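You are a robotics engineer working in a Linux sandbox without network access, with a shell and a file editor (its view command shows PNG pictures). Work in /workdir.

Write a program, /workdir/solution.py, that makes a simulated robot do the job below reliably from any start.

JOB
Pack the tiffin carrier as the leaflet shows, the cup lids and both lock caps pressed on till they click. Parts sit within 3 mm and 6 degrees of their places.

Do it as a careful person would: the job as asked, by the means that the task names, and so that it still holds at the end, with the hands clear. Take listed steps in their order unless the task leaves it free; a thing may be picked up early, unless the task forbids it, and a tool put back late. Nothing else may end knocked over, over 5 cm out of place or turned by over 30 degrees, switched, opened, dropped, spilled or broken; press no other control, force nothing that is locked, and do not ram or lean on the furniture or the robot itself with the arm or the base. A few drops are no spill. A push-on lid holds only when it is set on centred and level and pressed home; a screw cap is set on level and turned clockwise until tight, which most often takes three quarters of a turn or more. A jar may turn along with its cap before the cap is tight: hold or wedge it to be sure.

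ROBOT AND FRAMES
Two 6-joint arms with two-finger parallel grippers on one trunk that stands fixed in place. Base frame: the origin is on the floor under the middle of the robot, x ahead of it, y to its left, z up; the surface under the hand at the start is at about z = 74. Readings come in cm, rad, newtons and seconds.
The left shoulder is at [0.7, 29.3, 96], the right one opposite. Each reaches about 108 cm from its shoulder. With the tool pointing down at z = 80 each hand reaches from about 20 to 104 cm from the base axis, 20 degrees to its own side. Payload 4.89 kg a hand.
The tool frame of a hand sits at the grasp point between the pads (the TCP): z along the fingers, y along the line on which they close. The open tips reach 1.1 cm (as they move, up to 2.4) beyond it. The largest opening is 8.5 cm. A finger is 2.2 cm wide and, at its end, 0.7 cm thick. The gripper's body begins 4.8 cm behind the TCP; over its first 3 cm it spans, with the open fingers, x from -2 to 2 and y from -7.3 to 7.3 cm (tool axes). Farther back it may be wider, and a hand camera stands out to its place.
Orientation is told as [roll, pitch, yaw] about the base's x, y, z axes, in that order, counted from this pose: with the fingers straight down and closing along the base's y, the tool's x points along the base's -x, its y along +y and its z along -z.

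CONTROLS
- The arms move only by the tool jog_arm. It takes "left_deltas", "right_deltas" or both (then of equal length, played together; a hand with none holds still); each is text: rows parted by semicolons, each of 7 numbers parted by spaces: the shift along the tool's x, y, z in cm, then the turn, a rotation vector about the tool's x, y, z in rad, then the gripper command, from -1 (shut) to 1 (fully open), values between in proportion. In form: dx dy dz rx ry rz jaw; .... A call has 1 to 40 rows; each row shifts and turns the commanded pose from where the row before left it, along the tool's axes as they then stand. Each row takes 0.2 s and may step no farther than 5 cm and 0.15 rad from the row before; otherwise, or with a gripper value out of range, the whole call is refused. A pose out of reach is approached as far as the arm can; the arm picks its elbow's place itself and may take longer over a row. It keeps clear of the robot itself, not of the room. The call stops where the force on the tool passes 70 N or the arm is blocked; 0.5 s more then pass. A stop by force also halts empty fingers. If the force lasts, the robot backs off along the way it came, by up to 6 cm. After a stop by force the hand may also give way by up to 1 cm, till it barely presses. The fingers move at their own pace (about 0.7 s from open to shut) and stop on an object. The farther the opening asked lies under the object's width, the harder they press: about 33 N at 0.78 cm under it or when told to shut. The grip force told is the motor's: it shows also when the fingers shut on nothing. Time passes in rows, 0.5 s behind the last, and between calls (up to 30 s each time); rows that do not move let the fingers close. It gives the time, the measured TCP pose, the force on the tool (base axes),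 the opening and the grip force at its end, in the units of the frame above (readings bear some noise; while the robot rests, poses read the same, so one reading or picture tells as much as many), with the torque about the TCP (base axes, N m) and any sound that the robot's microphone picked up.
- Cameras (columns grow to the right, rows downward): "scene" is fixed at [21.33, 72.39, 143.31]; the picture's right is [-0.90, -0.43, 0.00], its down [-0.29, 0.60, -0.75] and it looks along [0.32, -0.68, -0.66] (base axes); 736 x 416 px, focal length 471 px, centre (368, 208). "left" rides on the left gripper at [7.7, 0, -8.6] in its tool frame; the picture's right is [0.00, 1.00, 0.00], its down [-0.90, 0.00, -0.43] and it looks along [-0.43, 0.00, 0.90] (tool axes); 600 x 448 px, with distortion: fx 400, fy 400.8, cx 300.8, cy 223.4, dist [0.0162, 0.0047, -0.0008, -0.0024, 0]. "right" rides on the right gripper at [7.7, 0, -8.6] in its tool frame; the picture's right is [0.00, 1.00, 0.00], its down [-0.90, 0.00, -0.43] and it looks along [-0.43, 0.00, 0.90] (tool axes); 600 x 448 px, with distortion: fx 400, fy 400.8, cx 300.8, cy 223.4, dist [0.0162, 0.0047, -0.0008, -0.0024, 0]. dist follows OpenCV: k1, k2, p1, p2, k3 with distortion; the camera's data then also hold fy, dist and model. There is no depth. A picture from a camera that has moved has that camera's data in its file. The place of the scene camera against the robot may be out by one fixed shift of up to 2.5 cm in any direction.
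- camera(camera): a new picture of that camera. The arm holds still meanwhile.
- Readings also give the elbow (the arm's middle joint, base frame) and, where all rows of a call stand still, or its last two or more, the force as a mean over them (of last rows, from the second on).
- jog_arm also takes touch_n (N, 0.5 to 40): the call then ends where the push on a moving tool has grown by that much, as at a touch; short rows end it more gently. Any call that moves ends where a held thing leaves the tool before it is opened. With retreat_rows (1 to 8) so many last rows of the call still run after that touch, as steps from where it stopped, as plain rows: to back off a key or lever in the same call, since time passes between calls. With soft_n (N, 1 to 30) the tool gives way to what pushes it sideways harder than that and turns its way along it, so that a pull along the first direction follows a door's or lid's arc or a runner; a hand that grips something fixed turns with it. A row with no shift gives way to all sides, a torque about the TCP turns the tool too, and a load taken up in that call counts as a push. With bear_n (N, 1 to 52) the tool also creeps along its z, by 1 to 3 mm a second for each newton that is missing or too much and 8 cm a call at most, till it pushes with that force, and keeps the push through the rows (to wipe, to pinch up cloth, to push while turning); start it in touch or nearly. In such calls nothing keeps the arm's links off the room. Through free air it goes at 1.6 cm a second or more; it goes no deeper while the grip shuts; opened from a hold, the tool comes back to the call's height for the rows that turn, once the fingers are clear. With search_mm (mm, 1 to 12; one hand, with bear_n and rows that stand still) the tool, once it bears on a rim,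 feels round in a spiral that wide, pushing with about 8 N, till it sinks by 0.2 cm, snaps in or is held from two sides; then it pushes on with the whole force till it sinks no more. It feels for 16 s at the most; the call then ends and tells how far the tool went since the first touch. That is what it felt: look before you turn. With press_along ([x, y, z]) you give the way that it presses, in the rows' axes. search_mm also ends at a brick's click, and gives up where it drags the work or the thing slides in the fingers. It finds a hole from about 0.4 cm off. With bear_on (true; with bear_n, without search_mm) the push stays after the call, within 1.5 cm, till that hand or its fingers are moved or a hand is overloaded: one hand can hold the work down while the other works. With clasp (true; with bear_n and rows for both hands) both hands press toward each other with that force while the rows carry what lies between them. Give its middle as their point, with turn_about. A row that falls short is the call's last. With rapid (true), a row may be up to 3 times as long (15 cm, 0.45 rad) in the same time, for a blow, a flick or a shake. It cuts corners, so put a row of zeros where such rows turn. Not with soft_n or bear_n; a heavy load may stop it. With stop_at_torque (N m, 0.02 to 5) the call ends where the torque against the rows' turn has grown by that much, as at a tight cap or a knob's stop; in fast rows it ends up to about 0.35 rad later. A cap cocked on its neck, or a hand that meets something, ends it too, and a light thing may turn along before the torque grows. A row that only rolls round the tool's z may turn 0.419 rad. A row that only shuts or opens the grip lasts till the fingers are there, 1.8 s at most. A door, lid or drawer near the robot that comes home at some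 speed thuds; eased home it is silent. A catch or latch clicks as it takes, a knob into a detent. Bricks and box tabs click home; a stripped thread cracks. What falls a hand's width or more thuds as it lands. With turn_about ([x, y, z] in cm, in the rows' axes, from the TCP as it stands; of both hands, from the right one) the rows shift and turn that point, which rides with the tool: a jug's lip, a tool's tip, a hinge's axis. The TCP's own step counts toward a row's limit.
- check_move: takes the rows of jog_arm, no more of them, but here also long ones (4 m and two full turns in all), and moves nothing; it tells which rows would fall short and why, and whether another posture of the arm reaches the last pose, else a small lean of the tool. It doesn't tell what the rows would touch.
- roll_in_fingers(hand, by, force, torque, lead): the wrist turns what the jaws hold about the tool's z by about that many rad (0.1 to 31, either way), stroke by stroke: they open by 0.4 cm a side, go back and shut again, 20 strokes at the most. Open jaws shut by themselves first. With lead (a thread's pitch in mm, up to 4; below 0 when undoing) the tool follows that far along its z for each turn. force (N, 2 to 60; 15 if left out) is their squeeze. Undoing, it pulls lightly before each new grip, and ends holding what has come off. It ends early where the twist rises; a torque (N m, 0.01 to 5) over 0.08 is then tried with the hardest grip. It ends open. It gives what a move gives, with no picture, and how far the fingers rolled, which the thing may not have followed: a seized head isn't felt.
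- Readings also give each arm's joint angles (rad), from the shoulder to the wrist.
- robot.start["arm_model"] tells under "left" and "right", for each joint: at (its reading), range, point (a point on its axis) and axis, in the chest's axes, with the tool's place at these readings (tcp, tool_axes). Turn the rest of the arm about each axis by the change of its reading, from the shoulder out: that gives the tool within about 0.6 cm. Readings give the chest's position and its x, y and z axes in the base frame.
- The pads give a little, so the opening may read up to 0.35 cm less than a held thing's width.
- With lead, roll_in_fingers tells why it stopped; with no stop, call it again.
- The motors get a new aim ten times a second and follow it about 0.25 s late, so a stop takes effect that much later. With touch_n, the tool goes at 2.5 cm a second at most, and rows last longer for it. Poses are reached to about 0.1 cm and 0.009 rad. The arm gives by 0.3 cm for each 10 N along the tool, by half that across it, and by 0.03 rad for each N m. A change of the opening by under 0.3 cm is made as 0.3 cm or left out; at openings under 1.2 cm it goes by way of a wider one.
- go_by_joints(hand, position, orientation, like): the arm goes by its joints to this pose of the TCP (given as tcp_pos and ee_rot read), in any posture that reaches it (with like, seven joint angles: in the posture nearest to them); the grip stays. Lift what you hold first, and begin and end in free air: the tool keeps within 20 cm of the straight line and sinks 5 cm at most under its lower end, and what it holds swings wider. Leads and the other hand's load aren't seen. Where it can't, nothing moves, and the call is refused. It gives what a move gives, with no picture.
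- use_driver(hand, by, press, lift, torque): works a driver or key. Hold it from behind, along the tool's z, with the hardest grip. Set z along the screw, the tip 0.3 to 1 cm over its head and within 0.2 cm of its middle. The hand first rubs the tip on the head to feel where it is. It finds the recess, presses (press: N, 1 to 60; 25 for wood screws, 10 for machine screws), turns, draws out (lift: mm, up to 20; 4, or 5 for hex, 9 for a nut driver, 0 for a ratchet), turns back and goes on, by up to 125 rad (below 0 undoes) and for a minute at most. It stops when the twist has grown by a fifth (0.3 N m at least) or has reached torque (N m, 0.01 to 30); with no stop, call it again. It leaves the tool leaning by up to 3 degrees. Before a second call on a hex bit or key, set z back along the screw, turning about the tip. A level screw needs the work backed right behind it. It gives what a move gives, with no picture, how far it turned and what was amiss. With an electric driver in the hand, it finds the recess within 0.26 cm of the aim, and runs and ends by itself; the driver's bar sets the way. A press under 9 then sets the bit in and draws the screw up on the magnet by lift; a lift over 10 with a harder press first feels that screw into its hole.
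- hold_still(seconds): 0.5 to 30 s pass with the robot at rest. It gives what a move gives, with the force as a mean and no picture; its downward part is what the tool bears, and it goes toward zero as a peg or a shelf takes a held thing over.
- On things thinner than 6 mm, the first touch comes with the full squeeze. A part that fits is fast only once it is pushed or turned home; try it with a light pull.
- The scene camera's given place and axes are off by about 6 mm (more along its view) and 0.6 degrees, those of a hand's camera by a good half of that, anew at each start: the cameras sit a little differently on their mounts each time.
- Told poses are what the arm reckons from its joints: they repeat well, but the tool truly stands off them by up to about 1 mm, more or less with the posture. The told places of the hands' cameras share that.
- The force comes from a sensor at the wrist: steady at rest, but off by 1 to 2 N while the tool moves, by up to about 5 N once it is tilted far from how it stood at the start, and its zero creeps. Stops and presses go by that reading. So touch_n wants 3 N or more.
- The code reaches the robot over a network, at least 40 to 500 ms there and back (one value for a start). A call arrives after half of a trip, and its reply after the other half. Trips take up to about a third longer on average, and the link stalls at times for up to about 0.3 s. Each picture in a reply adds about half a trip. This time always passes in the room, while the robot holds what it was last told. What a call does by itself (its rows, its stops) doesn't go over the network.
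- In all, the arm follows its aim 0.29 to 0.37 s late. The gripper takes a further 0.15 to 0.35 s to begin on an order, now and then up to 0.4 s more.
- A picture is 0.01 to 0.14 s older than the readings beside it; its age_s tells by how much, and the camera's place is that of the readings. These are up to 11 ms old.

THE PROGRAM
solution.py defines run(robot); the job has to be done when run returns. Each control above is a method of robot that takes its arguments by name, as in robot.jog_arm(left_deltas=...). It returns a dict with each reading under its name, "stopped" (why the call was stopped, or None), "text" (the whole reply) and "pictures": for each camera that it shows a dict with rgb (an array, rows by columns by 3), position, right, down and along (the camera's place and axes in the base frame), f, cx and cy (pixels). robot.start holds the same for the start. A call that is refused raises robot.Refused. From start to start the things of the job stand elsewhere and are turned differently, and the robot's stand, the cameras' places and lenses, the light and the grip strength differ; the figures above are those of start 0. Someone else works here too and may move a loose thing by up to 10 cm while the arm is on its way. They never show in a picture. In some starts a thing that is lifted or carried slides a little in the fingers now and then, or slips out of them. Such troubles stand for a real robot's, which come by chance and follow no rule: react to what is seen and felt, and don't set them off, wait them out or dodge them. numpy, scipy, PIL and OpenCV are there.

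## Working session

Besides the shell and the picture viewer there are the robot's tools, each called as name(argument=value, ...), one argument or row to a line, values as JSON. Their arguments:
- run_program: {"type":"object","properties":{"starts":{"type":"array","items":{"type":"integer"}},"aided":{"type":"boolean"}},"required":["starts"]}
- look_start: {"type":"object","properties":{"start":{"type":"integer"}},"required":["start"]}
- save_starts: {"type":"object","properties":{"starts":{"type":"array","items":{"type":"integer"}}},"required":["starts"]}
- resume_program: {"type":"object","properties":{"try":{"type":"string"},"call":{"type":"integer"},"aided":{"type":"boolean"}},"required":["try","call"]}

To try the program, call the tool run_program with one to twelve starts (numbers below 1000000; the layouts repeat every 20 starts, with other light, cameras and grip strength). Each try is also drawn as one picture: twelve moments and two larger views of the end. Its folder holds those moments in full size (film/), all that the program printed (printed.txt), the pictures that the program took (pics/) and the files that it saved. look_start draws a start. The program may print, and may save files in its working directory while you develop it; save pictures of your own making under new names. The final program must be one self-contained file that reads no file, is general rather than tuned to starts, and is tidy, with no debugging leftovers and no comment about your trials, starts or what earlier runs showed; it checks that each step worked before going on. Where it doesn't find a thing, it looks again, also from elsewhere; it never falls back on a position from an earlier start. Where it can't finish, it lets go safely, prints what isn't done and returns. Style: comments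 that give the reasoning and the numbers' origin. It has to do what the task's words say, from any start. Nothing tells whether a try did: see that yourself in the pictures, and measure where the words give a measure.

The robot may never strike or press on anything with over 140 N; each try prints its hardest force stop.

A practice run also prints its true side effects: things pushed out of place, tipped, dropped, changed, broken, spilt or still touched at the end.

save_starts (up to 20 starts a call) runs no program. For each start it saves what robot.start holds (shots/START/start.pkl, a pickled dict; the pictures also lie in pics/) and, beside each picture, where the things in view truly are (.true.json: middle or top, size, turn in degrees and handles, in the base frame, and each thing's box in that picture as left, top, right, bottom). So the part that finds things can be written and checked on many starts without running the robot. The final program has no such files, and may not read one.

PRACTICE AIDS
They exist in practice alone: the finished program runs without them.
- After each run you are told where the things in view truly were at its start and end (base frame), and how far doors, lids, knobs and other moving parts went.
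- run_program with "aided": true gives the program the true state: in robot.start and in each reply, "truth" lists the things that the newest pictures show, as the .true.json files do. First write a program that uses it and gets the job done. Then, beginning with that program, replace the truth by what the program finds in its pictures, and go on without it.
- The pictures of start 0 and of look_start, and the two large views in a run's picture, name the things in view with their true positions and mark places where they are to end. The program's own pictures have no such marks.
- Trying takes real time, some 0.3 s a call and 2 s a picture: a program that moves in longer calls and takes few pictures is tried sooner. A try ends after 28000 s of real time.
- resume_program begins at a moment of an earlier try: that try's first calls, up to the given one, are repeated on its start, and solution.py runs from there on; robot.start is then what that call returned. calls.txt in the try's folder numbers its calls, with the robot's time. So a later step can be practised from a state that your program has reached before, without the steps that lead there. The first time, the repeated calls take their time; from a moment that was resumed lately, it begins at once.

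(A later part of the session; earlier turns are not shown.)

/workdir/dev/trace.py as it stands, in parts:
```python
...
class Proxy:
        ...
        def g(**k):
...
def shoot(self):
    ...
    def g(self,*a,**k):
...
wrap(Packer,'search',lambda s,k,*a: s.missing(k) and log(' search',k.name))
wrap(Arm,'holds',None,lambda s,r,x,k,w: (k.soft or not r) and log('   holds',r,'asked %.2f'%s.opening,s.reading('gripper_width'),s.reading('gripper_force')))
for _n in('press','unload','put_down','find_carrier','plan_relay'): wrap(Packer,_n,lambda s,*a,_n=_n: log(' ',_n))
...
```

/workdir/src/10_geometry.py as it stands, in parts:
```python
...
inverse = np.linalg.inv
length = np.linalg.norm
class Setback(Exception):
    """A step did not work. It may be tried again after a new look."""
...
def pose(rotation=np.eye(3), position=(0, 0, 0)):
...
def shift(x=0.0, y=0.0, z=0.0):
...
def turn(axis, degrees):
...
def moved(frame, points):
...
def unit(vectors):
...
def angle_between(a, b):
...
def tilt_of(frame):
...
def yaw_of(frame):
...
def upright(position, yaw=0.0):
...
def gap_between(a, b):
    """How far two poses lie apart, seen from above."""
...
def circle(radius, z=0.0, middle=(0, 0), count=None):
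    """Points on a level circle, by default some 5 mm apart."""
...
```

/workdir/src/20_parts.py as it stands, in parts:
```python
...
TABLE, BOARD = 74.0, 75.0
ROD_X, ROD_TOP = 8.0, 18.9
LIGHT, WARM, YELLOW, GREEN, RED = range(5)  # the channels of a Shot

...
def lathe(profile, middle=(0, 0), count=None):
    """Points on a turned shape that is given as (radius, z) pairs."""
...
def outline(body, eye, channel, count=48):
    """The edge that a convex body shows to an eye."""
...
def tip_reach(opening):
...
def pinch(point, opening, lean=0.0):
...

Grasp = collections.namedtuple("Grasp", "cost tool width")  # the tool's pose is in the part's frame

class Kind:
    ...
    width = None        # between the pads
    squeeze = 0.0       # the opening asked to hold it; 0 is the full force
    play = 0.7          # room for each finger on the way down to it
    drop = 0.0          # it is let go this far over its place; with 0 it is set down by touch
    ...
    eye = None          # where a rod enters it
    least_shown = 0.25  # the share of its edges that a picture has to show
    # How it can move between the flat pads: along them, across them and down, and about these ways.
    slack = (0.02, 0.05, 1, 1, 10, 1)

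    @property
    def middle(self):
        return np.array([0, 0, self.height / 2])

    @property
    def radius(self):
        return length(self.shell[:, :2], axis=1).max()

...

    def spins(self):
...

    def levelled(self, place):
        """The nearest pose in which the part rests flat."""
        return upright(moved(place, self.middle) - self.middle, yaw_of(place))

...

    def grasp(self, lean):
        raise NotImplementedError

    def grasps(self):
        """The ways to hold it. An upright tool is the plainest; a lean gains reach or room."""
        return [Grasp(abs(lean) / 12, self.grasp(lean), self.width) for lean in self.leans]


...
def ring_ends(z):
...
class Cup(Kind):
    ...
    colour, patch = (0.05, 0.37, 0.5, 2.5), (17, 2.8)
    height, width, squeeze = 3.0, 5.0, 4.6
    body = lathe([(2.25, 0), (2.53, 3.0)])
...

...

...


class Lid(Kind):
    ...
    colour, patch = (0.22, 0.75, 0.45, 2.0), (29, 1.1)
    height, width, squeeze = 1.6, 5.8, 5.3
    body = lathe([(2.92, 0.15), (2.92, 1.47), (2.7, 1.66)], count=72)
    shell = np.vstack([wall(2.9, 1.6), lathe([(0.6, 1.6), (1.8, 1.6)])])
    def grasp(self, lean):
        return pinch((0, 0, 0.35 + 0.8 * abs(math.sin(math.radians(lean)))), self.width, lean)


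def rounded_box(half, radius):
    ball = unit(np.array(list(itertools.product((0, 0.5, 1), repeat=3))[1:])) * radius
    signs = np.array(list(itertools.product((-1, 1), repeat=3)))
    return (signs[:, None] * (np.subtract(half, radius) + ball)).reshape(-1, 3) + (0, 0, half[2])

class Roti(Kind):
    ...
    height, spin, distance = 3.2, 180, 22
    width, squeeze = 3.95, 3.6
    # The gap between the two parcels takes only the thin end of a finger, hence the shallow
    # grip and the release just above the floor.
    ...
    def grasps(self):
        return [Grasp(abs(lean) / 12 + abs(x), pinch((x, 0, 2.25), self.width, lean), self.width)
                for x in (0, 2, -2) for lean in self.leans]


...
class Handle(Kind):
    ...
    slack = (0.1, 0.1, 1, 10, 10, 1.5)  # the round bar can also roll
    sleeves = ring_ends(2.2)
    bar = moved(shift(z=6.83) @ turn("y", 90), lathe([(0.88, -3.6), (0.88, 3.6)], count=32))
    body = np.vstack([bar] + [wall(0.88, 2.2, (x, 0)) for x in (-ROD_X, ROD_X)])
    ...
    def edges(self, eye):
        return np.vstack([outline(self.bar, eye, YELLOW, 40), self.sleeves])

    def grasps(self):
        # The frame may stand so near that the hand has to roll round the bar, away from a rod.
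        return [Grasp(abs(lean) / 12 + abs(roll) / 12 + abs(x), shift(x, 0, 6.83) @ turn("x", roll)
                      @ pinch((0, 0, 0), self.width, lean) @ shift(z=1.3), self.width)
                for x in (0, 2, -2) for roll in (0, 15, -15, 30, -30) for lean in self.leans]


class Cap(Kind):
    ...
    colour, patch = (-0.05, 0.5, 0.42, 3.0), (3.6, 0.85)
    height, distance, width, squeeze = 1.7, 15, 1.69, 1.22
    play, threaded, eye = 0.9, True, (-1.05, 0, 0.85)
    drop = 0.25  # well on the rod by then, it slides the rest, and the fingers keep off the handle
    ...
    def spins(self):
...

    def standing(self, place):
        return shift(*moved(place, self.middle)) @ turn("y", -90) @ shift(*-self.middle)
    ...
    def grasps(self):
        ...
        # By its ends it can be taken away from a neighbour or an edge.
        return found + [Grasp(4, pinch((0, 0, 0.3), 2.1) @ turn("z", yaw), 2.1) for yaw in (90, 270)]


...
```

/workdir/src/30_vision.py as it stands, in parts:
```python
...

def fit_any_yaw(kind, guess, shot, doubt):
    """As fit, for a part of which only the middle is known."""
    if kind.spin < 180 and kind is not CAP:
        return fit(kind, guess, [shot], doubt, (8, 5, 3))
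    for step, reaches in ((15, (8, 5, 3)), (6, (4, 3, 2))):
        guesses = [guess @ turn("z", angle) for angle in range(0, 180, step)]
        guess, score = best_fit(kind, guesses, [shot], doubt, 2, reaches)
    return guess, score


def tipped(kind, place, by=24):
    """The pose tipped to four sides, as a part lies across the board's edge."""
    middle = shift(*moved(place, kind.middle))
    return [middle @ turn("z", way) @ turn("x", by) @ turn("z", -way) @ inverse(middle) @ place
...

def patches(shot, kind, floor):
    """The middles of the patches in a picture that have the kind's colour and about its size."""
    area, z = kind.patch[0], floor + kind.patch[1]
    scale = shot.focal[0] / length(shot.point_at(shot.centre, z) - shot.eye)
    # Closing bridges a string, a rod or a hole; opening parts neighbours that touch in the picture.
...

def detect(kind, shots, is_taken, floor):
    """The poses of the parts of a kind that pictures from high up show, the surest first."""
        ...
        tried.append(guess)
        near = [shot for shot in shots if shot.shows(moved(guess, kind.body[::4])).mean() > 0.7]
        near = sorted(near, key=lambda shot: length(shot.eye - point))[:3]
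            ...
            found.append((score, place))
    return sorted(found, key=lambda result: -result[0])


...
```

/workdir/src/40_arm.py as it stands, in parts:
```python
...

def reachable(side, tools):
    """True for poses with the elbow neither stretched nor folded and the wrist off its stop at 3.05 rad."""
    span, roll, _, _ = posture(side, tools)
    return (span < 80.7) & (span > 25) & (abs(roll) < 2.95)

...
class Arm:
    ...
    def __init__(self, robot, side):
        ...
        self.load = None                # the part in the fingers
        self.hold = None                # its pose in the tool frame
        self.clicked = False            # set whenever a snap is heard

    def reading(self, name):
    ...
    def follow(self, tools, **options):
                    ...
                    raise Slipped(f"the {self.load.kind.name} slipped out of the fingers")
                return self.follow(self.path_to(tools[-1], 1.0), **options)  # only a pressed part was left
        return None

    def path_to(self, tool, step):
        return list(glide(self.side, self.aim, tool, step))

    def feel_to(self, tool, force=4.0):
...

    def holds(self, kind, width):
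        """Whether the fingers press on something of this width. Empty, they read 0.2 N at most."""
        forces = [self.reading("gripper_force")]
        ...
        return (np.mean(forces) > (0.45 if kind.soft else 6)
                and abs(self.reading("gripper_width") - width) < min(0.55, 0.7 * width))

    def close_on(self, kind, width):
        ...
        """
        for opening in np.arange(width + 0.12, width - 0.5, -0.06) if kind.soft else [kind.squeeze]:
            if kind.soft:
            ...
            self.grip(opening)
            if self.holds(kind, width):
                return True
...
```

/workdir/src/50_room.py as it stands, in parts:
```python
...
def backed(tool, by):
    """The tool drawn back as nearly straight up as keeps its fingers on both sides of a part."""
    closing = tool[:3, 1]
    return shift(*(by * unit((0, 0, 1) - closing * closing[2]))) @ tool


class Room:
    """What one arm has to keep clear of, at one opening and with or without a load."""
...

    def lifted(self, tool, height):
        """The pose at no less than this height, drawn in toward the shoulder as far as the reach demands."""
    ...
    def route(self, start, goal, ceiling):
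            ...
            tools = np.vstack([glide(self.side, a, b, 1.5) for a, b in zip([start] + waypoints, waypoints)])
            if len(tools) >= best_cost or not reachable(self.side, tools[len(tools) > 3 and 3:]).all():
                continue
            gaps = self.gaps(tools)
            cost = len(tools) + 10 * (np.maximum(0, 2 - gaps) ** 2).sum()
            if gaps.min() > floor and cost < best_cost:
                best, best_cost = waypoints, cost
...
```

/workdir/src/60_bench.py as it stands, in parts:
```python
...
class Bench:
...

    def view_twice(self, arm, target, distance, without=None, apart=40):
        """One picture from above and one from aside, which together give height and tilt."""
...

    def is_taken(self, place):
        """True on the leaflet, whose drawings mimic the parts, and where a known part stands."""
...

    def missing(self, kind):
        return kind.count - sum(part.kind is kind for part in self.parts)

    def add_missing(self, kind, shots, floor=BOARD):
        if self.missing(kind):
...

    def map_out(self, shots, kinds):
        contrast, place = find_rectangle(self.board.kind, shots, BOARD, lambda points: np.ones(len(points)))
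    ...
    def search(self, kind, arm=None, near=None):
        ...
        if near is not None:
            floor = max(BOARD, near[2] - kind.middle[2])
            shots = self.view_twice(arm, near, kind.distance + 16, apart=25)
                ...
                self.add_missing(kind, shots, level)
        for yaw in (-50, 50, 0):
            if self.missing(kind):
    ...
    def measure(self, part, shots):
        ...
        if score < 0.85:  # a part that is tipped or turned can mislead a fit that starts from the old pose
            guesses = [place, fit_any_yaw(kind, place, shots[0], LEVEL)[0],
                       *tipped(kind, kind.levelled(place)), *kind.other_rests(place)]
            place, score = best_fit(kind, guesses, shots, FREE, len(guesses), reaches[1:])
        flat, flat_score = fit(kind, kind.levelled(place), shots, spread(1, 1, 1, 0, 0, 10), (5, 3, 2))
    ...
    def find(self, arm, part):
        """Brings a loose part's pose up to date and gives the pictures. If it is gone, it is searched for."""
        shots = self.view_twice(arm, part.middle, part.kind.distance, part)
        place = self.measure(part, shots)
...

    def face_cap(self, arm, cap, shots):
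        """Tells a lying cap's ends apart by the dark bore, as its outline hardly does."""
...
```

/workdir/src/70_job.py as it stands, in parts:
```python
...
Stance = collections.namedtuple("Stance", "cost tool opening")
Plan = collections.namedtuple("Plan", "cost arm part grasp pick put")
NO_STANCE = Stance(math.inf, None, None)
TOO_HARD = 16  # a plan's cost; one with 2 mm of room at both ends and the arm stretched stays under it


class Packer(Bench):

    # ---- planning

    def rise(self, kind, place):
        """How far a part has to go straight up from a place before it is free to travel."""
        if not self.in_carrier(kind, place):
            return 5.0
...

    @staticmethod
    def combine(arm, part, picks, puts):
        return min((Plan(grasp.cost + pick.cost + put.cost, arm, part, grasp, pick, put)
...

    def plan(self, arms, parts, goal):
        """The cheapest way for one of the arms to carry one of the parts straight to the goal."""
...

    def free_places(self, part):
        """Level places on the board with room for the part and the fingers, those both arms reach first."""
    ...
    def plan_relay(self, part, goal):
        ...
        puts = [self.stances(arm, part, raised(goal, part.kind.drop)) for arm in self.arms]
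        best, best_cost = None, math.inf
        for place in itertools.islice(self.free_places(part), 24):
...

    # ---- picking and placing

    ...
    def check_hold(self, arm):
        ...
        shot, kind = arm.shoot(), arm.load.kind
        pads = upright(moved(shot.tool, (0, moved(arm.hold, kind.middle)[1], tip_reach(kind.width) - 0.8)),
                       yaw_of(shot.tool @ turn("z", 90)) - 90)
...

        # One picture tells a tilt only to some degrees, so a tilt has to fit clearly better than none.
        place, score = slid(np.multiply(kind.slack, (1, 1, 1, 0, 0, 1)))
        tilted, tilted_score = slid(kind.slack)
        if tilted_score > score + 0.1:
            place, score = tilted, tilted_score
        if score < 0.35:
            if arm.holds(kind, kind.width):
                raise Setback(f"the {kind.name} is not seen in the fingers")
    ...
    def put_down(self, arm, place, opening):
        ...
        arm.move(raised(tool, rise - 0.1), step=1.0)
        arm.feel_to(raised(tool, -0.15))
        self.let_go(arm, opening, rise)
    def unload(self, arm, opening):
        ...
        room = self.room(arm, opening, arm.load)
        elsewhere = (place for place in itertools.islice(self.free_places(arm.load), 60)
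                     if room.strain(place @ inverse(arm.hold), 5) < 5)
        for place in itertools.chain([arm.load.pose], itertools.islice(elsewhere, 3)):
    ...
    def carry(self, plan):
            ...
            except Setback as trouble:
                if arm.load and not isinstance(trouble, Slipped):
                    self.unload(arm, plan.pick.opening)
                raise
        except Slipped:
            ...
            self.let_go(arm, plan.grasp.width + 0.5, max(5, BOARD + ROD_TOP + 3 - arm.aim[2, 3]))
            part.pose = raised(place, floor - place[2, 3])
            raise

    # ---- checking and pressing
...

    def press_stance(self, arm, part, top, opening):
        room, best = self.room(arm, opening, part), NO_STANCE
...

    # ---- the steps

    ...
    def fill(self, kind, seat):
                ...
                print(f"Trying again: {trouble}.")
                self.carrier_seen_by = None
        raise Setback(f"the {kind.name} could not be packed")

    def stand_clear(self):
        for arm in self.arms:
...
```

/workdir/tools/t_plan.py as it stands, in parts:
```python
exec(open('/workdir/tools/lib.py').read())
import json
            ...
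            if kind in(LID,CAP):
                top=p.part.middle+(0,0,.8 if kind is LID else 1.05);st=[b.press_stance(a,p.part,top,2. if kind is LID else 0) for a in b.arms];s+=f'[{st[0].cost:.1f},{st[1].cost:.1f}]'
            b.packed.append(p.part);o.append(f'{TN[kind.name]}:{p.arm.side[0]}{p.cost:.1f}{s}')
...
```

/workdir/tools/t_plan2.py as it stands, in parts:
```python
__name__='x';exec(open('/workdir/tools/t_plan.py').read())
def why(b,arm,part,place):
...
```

```bash
cd /workdir && mkdir -p bak && cp -r src bak/src_019 && python - <<'E'
import re
def sub(p,old,new,count=1):
    s=open(p).read();assert s.count(old)>=1,(p,old);assert count!=1 or s.count(old)==1,(p,old,s.count(old));open(p,'w').write(s.replace(old,new))
def between(p,a,b,new):
    s=open(p).read();i=s.index(a);j=s.index(b,i);open(p,'w').write(s[:i]+new+s[j:])
# ---- parts
P='src/20_parts.py'
sub(P,'''    squeeze = 0.0       # the opening asked to hold it; 0 is the full force
''','''    squeeze = 9.0       # how much less is asked to hold it; from 0.78 on that is the full force
''')
sub(P,'''    least_shown = 0.25  # the share of its edges that a picture has to show
''','''    least_shown = 0.25  # the share of its edges that a picture has to show
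    # The ways in which it can lie, the usual one first. After a fall it is righted from each to the one before.
    rests = (np.eye(4),)
''')
between(P,'    def levelled(self, place):\n        """The nearest pose','    def grasp(self, lean):\n        raise','''    def rest_of(self, place):
        """The number of the way of lying that is nearest to a pose, and its yaw."""
        options = [(way, place @ spin @ inverse(rest)) for way, rest in enumerate(self.rests) for spin in self.spins()]
        way, level = max(options, key=lambda option: round(option[1][2, 2], 6))
        return way, yaw_of(level)

    def centred(self, way, middle, yaw):
        return upright(middle, yaw) @ self.rests[way] @ shift(*-self.middle)

    def resting(self, way, spot=(0, 0, 0), yaw=0):
        """Its pose as it lies on a spot in one of its ways."""
        place = self.centred(way, (0, 0, 0), yaw)
        return shift(*spot) @ shift(z=-moved(place, self.body if way else [(0, 0, 0)])[:, 2].min()) @ place

    def levelled(self, place):
        """The nearest pose in which the part rests flat."""
        way, yaw = self.rest_of(place)
        return self.centred(way, moved(place, self.middle), yaw)

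''')
sub(P,'''    @property
    def radius(self):''','''    @property
    def mark(self):
        """What its patch is centred on, however it lies."""
        return self.middle

    @property
    def radius(self):''')
sub(P,'''Grasp = collections''','''def edge_pinch(point, opening, lean):
    """As pinch, but where the 2.2 cm wide fingertips lean, it is their lower edge that lies at the point."""
    return pinch(point, opening, lean) @ shift(x=1.1 * np.sign(lean))


Grasp = collections''')
sub(P,'height, width, squeeze = 3.0, 5.0, 4.6','height, width, squeeze = 3.0, 5.0, 0.4')
sub(P,'''    height, width, squeeze = 1.6, 5.8, 5.3
''','''    height, width, squeeze = 1.6, 5.8, 0.5
    rests = (np.eye(4), turn("y", 90), turn("y", 180))
''')
sub(P,'''        return pinch((0, 0, 0.35 + 0.8 * abs(math.sin(math.radians(lean)))), self.width, lean)
''','''        return pinch((0, 0, 0.35 + 0.8 * abs(math.sin(math.radians(lean)))), self.width, lean)

    def grasps(self):
        # The hand gives it a quarter turn by leaning 45 degrees first one way and then the other.
        plain = super().grasps() + [Grasp(4, edge_pinch((0, 0, 0.25), self.width, lean), self.width) for lean in (45, -45)]
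        return plain + [grasp._replace(tool=inverse(self.resting(2)) @ grasp.tool) for grasp in plain]
''')
sub(P,'''    width, squeeze = 3.95, 3.6
''','''    width, squeeze = 3.95, 0.35
    rests = (np.eye(4), turn("x", 40), turn("x", 90))  # let go at 40 degrees, it rolls flat by itself
''')
sub(P,'''        return [Grasp(abs(lean) / 12 + abs(x), pinch((x, 0, 2.25), self.width, lean), self.width)
                for x in (0, 2, -2) for lean in self.leans]
''','''        flat = [Grasp(abs(lean) / 12 + abs(x), pinch((x, 0, 2.25), self.width, lean), self.width)
                for x in (0, 2, -2) for lean in self.leans]
        return flat + [Grasp(3 + abs(lean) / 12, inverse(self.resting(2, yaw=yaw)) @ pinch((0, 0, 2.7), 3.2, lean), 3.2)
                       for yaw in (0, 180) for lean in self.leans]
''')
sub(P,'''    sleeves = ring_ends(2.2)
''','''    rests, mark = (np.eye(4), turn("x", 90)), (0, 0, 6.83)
    sleeves = ring_ends(2.2)
    legs = [lathe([(0.3, 2.8), (0.3, 6.0)], (x, 0), 12) for x in (-5.8, 5.8)]
''')
sub(P,'''        return np.vstack([outline(self.bar, eye, YELLOW, 40), self.sleeves])
''','''        if abs(eye[1]) < 1.2 * eye[2]:
            return np.vstack([outline(self.bar, eye, YELLOW, 40), self.sleeves])
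        legs = np.vstack([outline(leg, eye, LIGHT, 16) for leg in self.legs])  # it is seen from its side
        return np.vstack([outline(self.bar, eye, YELLOW, 40), legs[abs(legs[:, 5]) > 0.9]])
''')
sub(P,'''        return [Grasp(abs(lean) / 12 + abs(roll) / 12 + abs(x), shift(x, 0, 6.83) @ turn("x", roll)
                      @ pinch((0, 0, 0), self.width, lean) @ shift(z=1.3), self.width)
                for x in (0, 2, -2) for roll in (0, 15, -15, 30, -30) for lean in self.leans]
''','''        by_bar = [Grasp(abs(lean) / 12 + abs(roll) / 12 + abs(x), shift(x, 0, 6.83) @ turn("x", roll)
                        @ pinch((0, 0, 0), self.width, lean) @ shift(z=1.3), self.width)
                  for x in (0, 2, -2) for roll in (0, 15, -15, 30, -30) for lean in self.leans]
        # Lying, it is taken by a leg and stood up. That is too loose a hold for threading, hence the cost.
        return by_bar + [Grasp(TOO_HARD, shift(x, 0.12, 3.9) @ turn("z", 90) @ pinch((0, 0, 0), 0.6, 45) @ turn("z", flip), 0.6)
                         for x in (-5.8, 5.8) for flip in (0, 180)]
''')
sub(P,'''LIGHT, WARM, YELLOW''','''TOO_HARD = 16  # a plan's cost; one with 2 mm of room at both ends and the arm stretched stays under it
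LIGHT, WARM, YELLOW''')
sub(P,'''    height, distance, width, squeeze = 1.7, 15, 1.69, 1.22
''','''    height, distance, width, squeeze = 1.7, 15, 1.69, 0.47
    rests = (np.eye(4), turn("y", -90))
''')
between(P,'    def standing(self, place):','    def grasps(self):\n        # Leaning 45','')
# ---- vision
V='src/30_vision.py'
between(V,'def fit_any_yaw','def tipped','''def fit_any_yaw(kind, guess, shot, doubt):
    """As fit, for a part that may be turned any way about the vertical."""
    if kind.spin < 180 and abs(guess[2, 0 if kind is CAP else 2]) > 0.7:  # it is round
        return fit(kind, guess, [shot], doubt, (8, 5, 3))
    for step, reaches in ((15, (8, 5, 3)), (6, (4, 3, 2))):
        axis = shift(*moved(guess, kind.mark))
        guesses = [axis @ turn("z", angle) @ inverse(axis) @ guess
                   for angle in range(0, 180 if tilt_of(guess) < 45 else 360, step)]
        guess, score = best_fit(kind, guesses, [shot], doubt, 2, reaches)
    return guess, score


''')
sub(V,'''def patches(shot, kind, floor):
    """The middles of the patches in a picture that have the kind's colour and about its size."""
    area, z = kind.patch[0], floor + kind.patch[1]
''','''def patches(shot, kind, z):
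    """The middles of the patches in a picture that have the kind's colour and, at this height, about its size."""
    area = kind.patch[0]
''')
between(V,'def detect(','        near = [shot for shot in shots if shot.shows','''def shows_hollow(place, shot):
    """Whether a flat lid shows a bright rim round a dark wall, as it does when it lies upside down."""
    face = moved(place, LID.middle) + 0.65 * np.sign(place[2, 2]) * place[:3, 2]
    rim, inside = (np.median(sample(shot.colours, shot.project(face + circle(radius) @ place[:3, :3].T))[:, 2])
                   for radius in (2.74, 2.45))
    return inside < 0.88 * rim


def detect(kind, shots, is_taken, floor, way):
    """The scores and poses of the parts that pictures from high up show lying in this way on this floor."""
    found, tried = [], []
    level = kind.resting(way, (0, 0, floor))
    mark = moved(level, kind.mark if way else (0, 0, kind.patch[1]))
    for point in (point for shot in shots for point in patches(shot, kind, mark[2])):
        guess = shift(*(point - mark)) @ level
        if (is_taken(kind, guess) or any(gap_between(guess, other) < 0.7 for other in tried)
                or any(gap_between(guess, place) < 1.6 for _, place in found)):
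            continue
        tried.append(guess)
''')
sub(V,'''    return sorted(found, key=lambda result: -result[0])
''','''    return found
''')
# ---- arm
A='src/40_arm.py'
sub(A,'''def reachable(side, tools):''','''def reachable(side, tools, longest=80.7):''')
sub(A,'(span < 80.7)','(span < longest)')
sub(A,'''        self.hold = None                # its pose in the tool frame
''','''        self.hold = None                # its pose in the tool frame
        self.width = None               # its width between the pads
''')
sub(A,'''  # only a pressed part was left
        return None
''','''  # only a pressed part was left
        # After a press, or a pose that was out of reach, the next rows count from where the tool really is.
        if "bear_n" not in options and length(self.felt_pose()[:3, 3] - self.aim[:3, 3]) > 0.6:
            self.aim = self.felt_pose()
        return None
''')
sub(A,'''    def holds(self, kind, width):
        """Whether the fingers press on something of this width.''','''    def holds(self, kind):
        """Whether the fingers press on something of the right width.''')
sub(A,'''abs(self.reading("gripper_width") - width) < min(0.55, 0.7 * width))''','''abs(self.reading("gripper_width") - self.width) < min(0.55, 0.7 * self.width))''')
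sub(A,'''        for opening in np.arange(width + 0.12, width - 0.5, -0.06) if kind.soft else [kind.squeeze]:''','''        self.width = width
        for opening in np.arange(width + 0.12, width - 0.5, -0.06) if kind.soft else [max(0, width - kind.squeeze)]:''')
sub(A,'if self.holds(kind, width):','if self.holds(kind):')
# ---- room
R='src/50_room.py'
sub(R,'''    """The tool drawn back as nearly straight up as keeps its fingers on both sides of a part."""
    closing = tool[:3, 1]
    return shift(*(by * unit((0, 0, 1) - closing * closing[2]))) @ tool''','''    """The tool drawn back as nearly straight up as keeps its fingers on both sides of a part.

    Fingers that lean by over 40 degrees may reach in under something, so they also draw back along themselves.
    """
    closing, fingers = tool[:3, 1], tool[:3, 2]
    return shift(*(by * unit((0, 0, 1) - closing * closing[2] - fingers * (fingers[2] > -0.77)))) @ tool''')
between(R,'    def lifted(','        best, best_cost = None, math.inf','''    def lifted(self, tool, height, longest=80.6):
        """The pose at no less than this height, drawn in toward the shoulder till the arm's span is short enough."""
        tool = raised(tool, max(0, height - tool[2, 3]))
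        for _ in range(30):
            span, _, bearing, _ = posture(self.side, tool[None])
            if span[0] < longest:
                break
            tool = shift(-math.cos(bearing[0]), -math.sin(bearing[0])) @ tool
        return tool

    def route(self, start, goal, ceiling):
        """Waypoints up, over and down: the best trade between a short way and a wide berth, or None."""
        ends = np.array([start, goal])
        end_gaps, longest = self.gaps(ends) - 0.15, max(80.7, posture(self.side, ends)[0][0] + 0.1)
        lowest = max(start[2, 3], goal[2, 3])
        if gap_between(start, goal) > 6:
            lowest = max(lowest, *(ceiling + tool[2, 3] - moved(tool, self.corners)[:, 2].min() for tool in ends))
        routes = [[goal]] if min(start[2, 3], goal[2, 3]) >= lowest - 3 or gap_between(start, goal) <= 6 else []
        for height in np.arange(lowest, max(lowest + 8, 114), 3.5):
            up, down = self.lifted(start, height), self.lifted(goal, height)
            routes.append([up, down, goal])
            # A leaning tool stretches the arm as it spins, so it may have to do that nearer to the shoulder.
            routes += [[up, self.lifted(up, 0, span), self.lifted(down, 0, span), down, goal] for span in (76, 70, 62)]
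''')
sub(R,'''not reachable(self.side, tools[len(tools) > 3 and 3:]).all():''','''not reachable(self.side, tools[len(tools) > 3 and 3:], longest).all():''')
sub(R,'''            gaps = self.gaps(tools)
            cost = len(tools) + 10 * (np.maximum(0, 2 - gaps) ** 2).sum()
            if gaps.min() > floor and cost < best_cost:''','''            # It keeps 1 cm off everything, except where it leaves or nears an end with less room.
            gaps, gain = self.gaps(tools), 0.08 * np.arange(len(tools))
            needed = np.minimum(1.0, np.minimum(end_gaps[0] + gain, end_gaps[1] + gain[::-1]))
            cost = len(tools) + 10 * (np.maximum(0, 2 - gaps) ** 2).sum()
            if (gaps > needed).all() and cost < best_cost:''')
# ---- bench
B='src/60_bench.py'
sub(B,'''        self.carrier_seen_by = None

    @property''','''        self.carrier_seen_by = None
        self.strays = {}  # the kinds of which one went astray, each with a height at which it may lie

    @property''')
between(B,'    def is_taken(','    def missing(','''    def is_taken(self, kind, place):
        """True on the leaflet, whose drawings mimic the parts, and where a known part stands."""
        for leaflet in self.leaflet:
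            behind, aside, _ = moved(inverse(leaflet.pose), place[:3, 3])
            if behind > -2.5 and abs(aside) < 22 + behind:
                return True
        if kind in self.strays:  # it may have fallen into or onto another part
            return any(length(part.middle - moved(place, kind.middle)) < 1.3 for part in self.parts)
        return any(length(part.shell[:, :2] - place[:2, 3], axis=1).min() < 1.0
                   or gap_between(part.pose, place) < min(part.kind.radius, part.kind.distance / 5)
                   for part in self.parts if part.shell[:, 2].max() > place[2, 3] + 0.3)

''')
between(B,'    def add_missing(','    def map_out(','''    def add_missing(self, kind, shots):
        if not self.missing(kind):
            return
        lies = [(BOARD, 0)]
        if kind in self.strays:
            lies = itertools.product({BOARD, self.strays[kind]}, range(len(kind.rests)))
        found = [result for floor, way in lies for result in detect(kind, shots, self.is_taken, floor, way)]
        for _, place in sorted(found, key=lambda result: -result[0]):
            if self.missing(kind) and not (kind in self.strays and self.is_taken(kind, place)):
                self.parts.append(Part(kind, place))

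''')
between(B,'            floor = max(BOARD, near[2]','        for yaw in (-50, 50, 0):','''            self.add_missing(kind, self.view_twice(arm, near, kind.distance + 16, apart=25))
''')
between(B,'            guesses = [place, fit_any_yaw','            place, score = best_fit(kind, guesses, shots, FREE','''            guesses = [place, *tipped(kind, kind.levelled(place))] + [
                fit_any_yaw(kind, kind.centred(way, moved(place, kind.middle), kind.rest_of(place)[1]), shots[0], LEVEL)[0]
                for way in range(len(kind.rests))]
''')
between(B,'        shots = self.view_twice(arm, part.middle, part.kind.distance, part)','    def face_cap','''        kind = part.kind
        for farther in (0, 4):
            shots = self.view_twice(arm, part.middle, kind.distance + farther, part)
            place = self.measure(part, shots)
            if place is not None:
                break
        else:
            self.parts.remove(part)
            self.strays[kind] = part.middle[2] - kind.middle[2] if self.in_carrier(kind, part.pose) else BOARD
            self.search(kind, arm, part.middle)
            raise Setback(f"the {kind.name} was not where it was expected")
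        part.pose = place
        if kind is LID and abs(place[2, 2]) > 0.7 and shows_hollow(place, shots[0]) != (place[2, 2] < 0):
            part.pose = fit(LID, place @ LID.resting(2), shots, FREE)[0]
        if kind is CAP and place[2, 0] < 0.7:
            self.face_cap(arm, part, shots)
        return shots

''')
# ---- job
J='src/70_job.py'
sub(J,'''TOO_HARD = 16  # a plan's cost; one with 2 mm of room at both ends and the arm stretched stays under it
''','')
sub(J,'Plan = collections.namedtuple("Plan", "cost arm part grasp pick put")','Plan = collections.namedtuple("Plan", "cost arm part grasp pick put key")')
sub(J,'''class Packer(Bench):

''','''class Packer(Bench):

    def __init__(self, robot):
        super().__init__(robot)
        self.failures = collections.Counter()  # by a plan's key, so that a new try goes about it differently

''')
between(J,'    @staticmethod\n    def combine','    def plan(self','''    def combine(self, arm, part, picks, puts):
        return min((Plan(grasp.cost + pick.cost + put.cost + 1.5 * self.failures[arm, part, number],
                         arm, part, grasp, pick, put, (arm, part, number))
                    for number, (grasp, pick, put) in enumerate(zip(part.kind.grasps(), picks, puts))),
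                   key=lambda plan: plan.cost)

''')
between(J,'    def free_places','    # ---- picking and placing','''    def free_places(self, part, way):
        """Places on the board with room for the part, lying in this way, and the fingers; those both arms reach first."""
        kind = part.kind
        half = np.divide(Board.size, 2) - kind.radius - 0.5
        spots = moved(self.board.pose, [(x, y, 1.0) for x in np.arange(-half[0], half[0], 3)
                                        for y in np.arange(-half[1], half[1], 3)])
        others = np.vstack([other.shell for other in self.parts + self.pins if other is not part])[:, :2]
        for spot in sorted(spots, key=lambda spot: length(spot[:2] - (55, 0))):
            for yaw in range(0, 360 if way % 2 or kind is CAP else kind.spin, 45):
                place = kind.resting(way, spot, yaw)
                if length(others[:, None] - moved(place, kind.shell[::3])[:, :2], axis=2).min() > 2.5:
                    yield place

    def plan_relay(self, part, goal):
        """A carry to a free place on the board, from where the part can go to the goal or be righted further."""
        kind, best, best_cost = part.kind, None, math.inf
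        now = kind.rest_of(part.pose)[0]
        picks = [self.stances(arm, part, part.pose) for arm in self.arms]
        puts = [self.stances(arm, part, raised(goal, kind.drop)) for arm in self.arms]
        for way in sorted({max(now - 1, 0), now}):
            for place in itertools.islice(self.free_places(part, way), 32):
                there = [self.stances(arm, part, place) for arm in self.arms]
                onward = puts if way == 0 else [self.stances(arm, part, kind.resting(
                    way - 1, (*place[:2, 3], BOARD), kind.rest_of(place)[1])) for arm in self.arms]
                first, second = (min(map(self.combine, self.arms, [part] * 2, *ends), key=lambda plan: plan.cost)
                                 for ends in ((picks, there), (there, onward)))
                cost = first.cost - first.grasp.cost + second.cost - second.grasp.cost
                if cost < best_cost:
                    best, best_cost = first, cost
                if best_cost < 8:
                    break
            if best:
                return best
        raise Setback(f"no hand can bring the {kind.name} to its place")

''')
sub(J,'tip_reach(kind.width) - 0.8','tip_reach(arm.width) - 0.8')
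sub(J,'''        # One picture tells a tilt only to some degrees, so a tilt has to fit clearly better than none.''','''        # One picture tells a tilt only to some degrees, and a like part behind can mimic one,
        # so a tilt has to fit well and clearly better than none.''')
sub(J,'if tilted_score > score + 0.1:','if tilted_score > max(score + 0.1, 0.7):')
sub(J,'if arm.holds(kind, kind.width):','if arm.holds(kind):')
sub(J,'arm.feel_to(raised(tool, -0.15))','arm.feel_to(raised(tool, -0.15 if arm.load.kind.soft else -0.3))')
sub(J,'''        elsewhere = (place for place in itertools.islice(self.free_places(arm.load), 60)
                     if room.strain(place @ inverse(arm.hold), 5) < 5)''','''        places = self.free_places(arm.load, arm.load.kind.rest_of(arm.load.pose)[0])
        elsewhere = (place for place in itertools.islice(places, 60) if room.strain(place @ inverse(arm.hold), 5) < 5)''')
sub(J,'''                if arm.load and not isinstance(trouble, Slipped):
                    self.unload(arm, plan.pick.opening)
                raise''','''                if not isinstance(trouble, Slipped):
                    self.failures[plan.key] += 1
                    if arm.load:
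                        self.unload(arm, plan.pick.opening)
                raise''')
sub(J,'''            part.pose = raised(place, floor - place[2, 3])
            raise''','''            part.pose = raised(place, floor - place[2, 3])
            self.find(arm, part)  # before anything else, or a hand might run into it
            raise''')
between(J,'    def press_stance','    # ---- the steps','''    def press_stance(self, arm, part, top, opening, rise):
        room, best = self.room(arm, opening, part), NO_STANCE
        for yaw, lean in itertools.product(range(0, 360, 15), range(-24, 25, 6)):
            tool = shift(*top) @ turn("z", yaw) @ edge_pinch((0, 0, 0), opening, lean)
            cost = abs(lean) / 4 + 3 * (lean != 0)  # flat fingertips keep it level
            if cost < best.cost:
                cost += room.strain(tool, rise)
            if cost < best.cost:
                best = Stance(cost, tool, opening)
        return best

    def press(self, arm, part):
        """Presses a lid or a cap with the fingertips, harder and harder, till it clicks."""
        if part.kind is LID:
            top, opening, rise, push = part.middle + (0, 0, 0.8), 2.0, self.rise(LID, part.pose), np.array([0, 0, -1.0])
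        else:  # the rods stand outside the frame's foot, so the push aims inward or it would tip the frame
            top, opening, rise = part.middle + (0, 0, 1.05), 0.0, 2.0
            push = unit((0, 0, -1) + 0.15 * unit((self.frame.pose[:3, 3] - top) * (1, 1, 0)))
        stances = {other: self.press_stance(other, part, top, opening, rise) for other in self.arms}
        arm = min(stances, key=lambda other: stances[other].cost + 2 * (other is not arm) + self.failures[other, part])
        self.failures[arm, part] += 1
        tool = stances[arm].tool
        if tool is None:
            raise Setback(f"no hand can press on the {part.kind.name}")
        arm.grip(opening)
        self.travel(arm, raised(tool, rise))
        arm.move(raised(tool, 1.2), step=1.5)
        arm.clicked = False
        if 0 < arm.feel_to(raised(tool, -0.6)) < 1.1:
            # Under a fingertip's edge a cap cocks on its rod. Rocked by 2.5 mm, it passes through level.
            touch, sideways = arm.aim, tool[:3, 0] * (1, 1, 0) * 0.25 * (abs(tool[2, 0]) > 0.05)
            rocking = [shift(*sideways * math.sin(angle)) @ touch for angle in np.linspace(0, 2 * math.pi, 17)]
            for force, rows in itertools.product((14, 24, 34, 43, 52), ([touch] * 6, rocking)):
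                if not arm.clicked and (rows is not rocking or sideways.any()):
                    arm.follow(rows, bear_n=force, press_along=list(push @ tool[:3, :3]))
        arm.move(raised(tool, 3.5), step=0.7)  # the arm has given by up to 2.5 cm
        arm.shoot()
        arm.move(raised(tool, rise), step=2.0)
        if not arm.clicked:
            raise Setback(f"the {part.kind.name} did not click")

''')
sub('dev/trace.py',"lambda s,r,x,k,w: (k.soft","lambda s,r,x,k: (k.soft")
sub('tools/t_plan.py',"b.press_stance(a,p.part,top,2. if kind is LID else 0) for a in b.arms];s+=f'[{st[0].cost:.1f},{st[1].cost:.1f}]'","b.press_stance(a,p.part,top,2. if kind is LID else 0,b.rise(kind,goal) if kind is LID else 2) for a in b.arms];st=min(st,key=lambda s:s.cost);s+=f'[{st.cost:.1f}/{angle_between(st.tool[:3,2],(0,0,-1)) if st.tool is not None else -1:.0f}]'")
E
./mk.sh dev/trace.py; cat > /tmp/d.py <<'E'
exec(open('/workdir/tools/lib.py').read())
for l in (30,-30): T=edge_pinch((0,0,0),2,l);print(l,moved(T,[(-1.1,0,tip_reach(2)),(1.1,0,tip_reach(2))]))
for k in (LID,ROTI,HANDLE,CAP):
    for w in range(len(k.rests)):
        P=k.resting(w,(0,0,0),30);print(k.name,w,moved(P,k.middle),k.rest_of(P),[(i,round(angle_between((P@s@g.tool)[:3,2],(0,0,-1)))) for i,g in enumerate(k.grasps()) for s in k.spins()[:1] if k is HANDLE and i>=75])
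# hollow test
for run,n in (('019',11),('019',0),('019',9),('019',16),('019',5),('019',4),('019',3)):
  R=recs(run,n)
  for i,r in enumerate(R[:-2]):
    if r['where'][-3:]==['find','view_twice','view'] and R[i+1]['where'][-3:]==['find','view_twice','view']:
        s=load(r);L=[p for p in s.bench.parts if p.kind is LID and length(s.project(p.middle[None])[0]-(300,190))<25 and length(p.middle-s.eye)<30 and p.seat is None]
        if not L: continue
        s2=load(R[i+1]);P=s.bench.measure(L[0],[s,s2])
        if P is None: continue
        face = moved(P, LID.middle) + 0.65 * np.sign(P[2, 2]) * P[:3, 2]
        v=[np.median(sample(s.colours, s.project(face + circle(q) @ P[:3, :3].T))[:, 2]) for q in (2.74,2.45)]
        print(n,r['n'],moved(P,LID.middle),'tilt %.0f'%tilt_of(P),'ratio %.2f'%(v[1]/v[0]),'%.2f'%agreement([Match(q,LID,P,3) for q in (s,s2)]))
E
python /tmp/d.py
```

```text
30 [[-0.    0.    0.  ]
 [-1.91  0.    1.1 ]]
-30 [[ 1.91  0.    1.1 ]
 [ 0.    0.   -0.  ]]
cup lid 0 [0.  0.  0.8] (0, 29.999999999999996) []
cup lid 1 [0.   0.   2.92] (1, 29.999999999999996) []
cup lid 2 [0.   0.   0.86] (2, 29.999999999999996) []
roti parcel 0 [0.  0.  1.6] (0, 29.999999999999996) []
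roti parcel 1 [0.   0.   2.29] (1, 29.999999999999996) []
roti parcel 2 [0.   0.   2.04] (2, 29.999999999999996) []
handle 0 [0.   0.   3.85] (0, 29.999999999999996) [(75, 45), (76, 45), (77, 45), (78, 45)]
handle 1 [0.   0.   0.88] (1, 29.999999999999996) [(75, 45), (76, 45), (77, 45), (78, 45)]
lock cap 0 [0.   0.   0.85] (0, 29.999999999999996) []
lock cap 1 [0.   0.   1.05] (1, 29.999999999999996) []
11 129 [53.34 38.27 75.78] tilt 0 ratio 0.99 0.93
11 160 [60.73 28.32 75.2 ] tilt 6 ratio 0.84 0.70
11 169 [48.49 -1.96 75.52] tilt 15 ratio 1.01 0.93
11 189 [73.   -4.05 79.65] tilt 0 ratio 1.05 0.83
11 205 [60.77 28.24 75.05] tilt 0 ratio 0.81 0.61
11 207 [60.75 28.27 75.22] tilt 6 ratio 0.58 0.69
11 209 [60.76 28.29 75.05] tilt 180 ratio 0.82 0.63
11 211 [60.78 28.27 75.02] tilt 0 ratio 0.67 0.63
11 213 [60.79 28.24 75.2 ] tilt 17 ratio 1.16 0.69
11 215 [60.74 28.28 75.24] tilt 174 ratio 0.57 0.66
11 217 [60.74 28.26 75.24] tilt 173 ratio 0.82 0.67
11 219 [60.77 28.27 75.02] tilt 0 ratio 0.75 0.59
11 221 [60.77 28.26 75.2 ] tilt 5 ratio 0.94 0.67
11 223 [60.76 28.26 75.22] tilt 5 ratio 0.57 0.68
11 225 [60.75 28.26 75.22] tilt 6 ratio 0.86 0.69
11 227 [60.76 28.27 75.22] tilt 6 ratio 0.59 0.67
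11 229 [60.75 28.25 75.22] tilt 174 ratio 0.85 0.66
11 231 [60.76 28.27 75.03] tilt 0 ratio 0.78 0.61
11 233 [60.76 28.25 75.26] tilt 6 ratio 0.97 0.66
11 235 [60.79 28.24 75.05] tilt 0 ratio 0.70 0.62
11 237 [60.78 28.26 75.01] tilt 180 ratio 0.81 0.62
11 239 [60.76 28.27 75.05] tilt 180 ratio 0.73 0.62
0 129 [53.25 30.08 75.75] tilt 0 ratio 1.02 0.93
0 149 [72.76 -9.39 79.52] tilt 0 ratio 1.05 0.88
0 164 [53.22 21.1  75.72] tilt 0 ratio 1.04 0.94
0 184 [66.17 -9.33 79.54] tilt 0 ratio 1.07 0.89
9 146 [56.28 53.75 75.43] tilt 15 ratio 1.02 0.89
9 167 [75.65  9.99 79.61] tilt 0 ratio 1.01 0.93
9 182 [54.84 43.5  75.77] tilt 0 ratio 1.03 0.92
9 202 [75.68 16.6  79.64] tilt 0 ratio 1.04 0.89
16 130 [63.74 38.2  75.48] tilt 16 ratio 1.00 0.93
16 150 [87.97  5.41 79.66] tilt 180 ratio 1.08 0.85
16 165 [65.31 54.98 74.76] tilt 0 ratio 1.03 0.94
16 187 [81.36  5.38 79.66] tilt 0 ratio 1.03 0.88
5 131 [49.78 31.67 75.74] tilt 0 ratio 1.02 0.93
5 151 [73.4   3.71 79.62] tilt 0 ratio 1.06 0.83
5 166 [65.48 34.66 75.73] tilt 0 ratio 1.01 0.95
5 188 [66.69  3.46 79.52] tilt 0 ratio 1.03 0.89
4 151 [68.47 27.89 75.76] tilt 0 ratio 1.02 0.91
4 171 [78.1  -2.66 79.66] tilt 0 ratio 1.04 0.83
4 185 [58.49 34.4  75.42] tilt 15 ratio 1.03 0.93
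4 206 [76.95 -9.27 79.71] tilt 0 ratio 1.04 0.89
3 154 [63.46 21.01 75.9 ] tilt 0 ratio 1.02 0.89
3 174 [83.57 -9.23 79.71] tilt 0 ratio 1.03 0.92
3 188 [63.46 29.97 75.9 ] tilt 0 ratio 1.02 0.93
3 208 [ 82.43 -15.81  79.7 ] tilt 0 ratio 1.03 0.91
```

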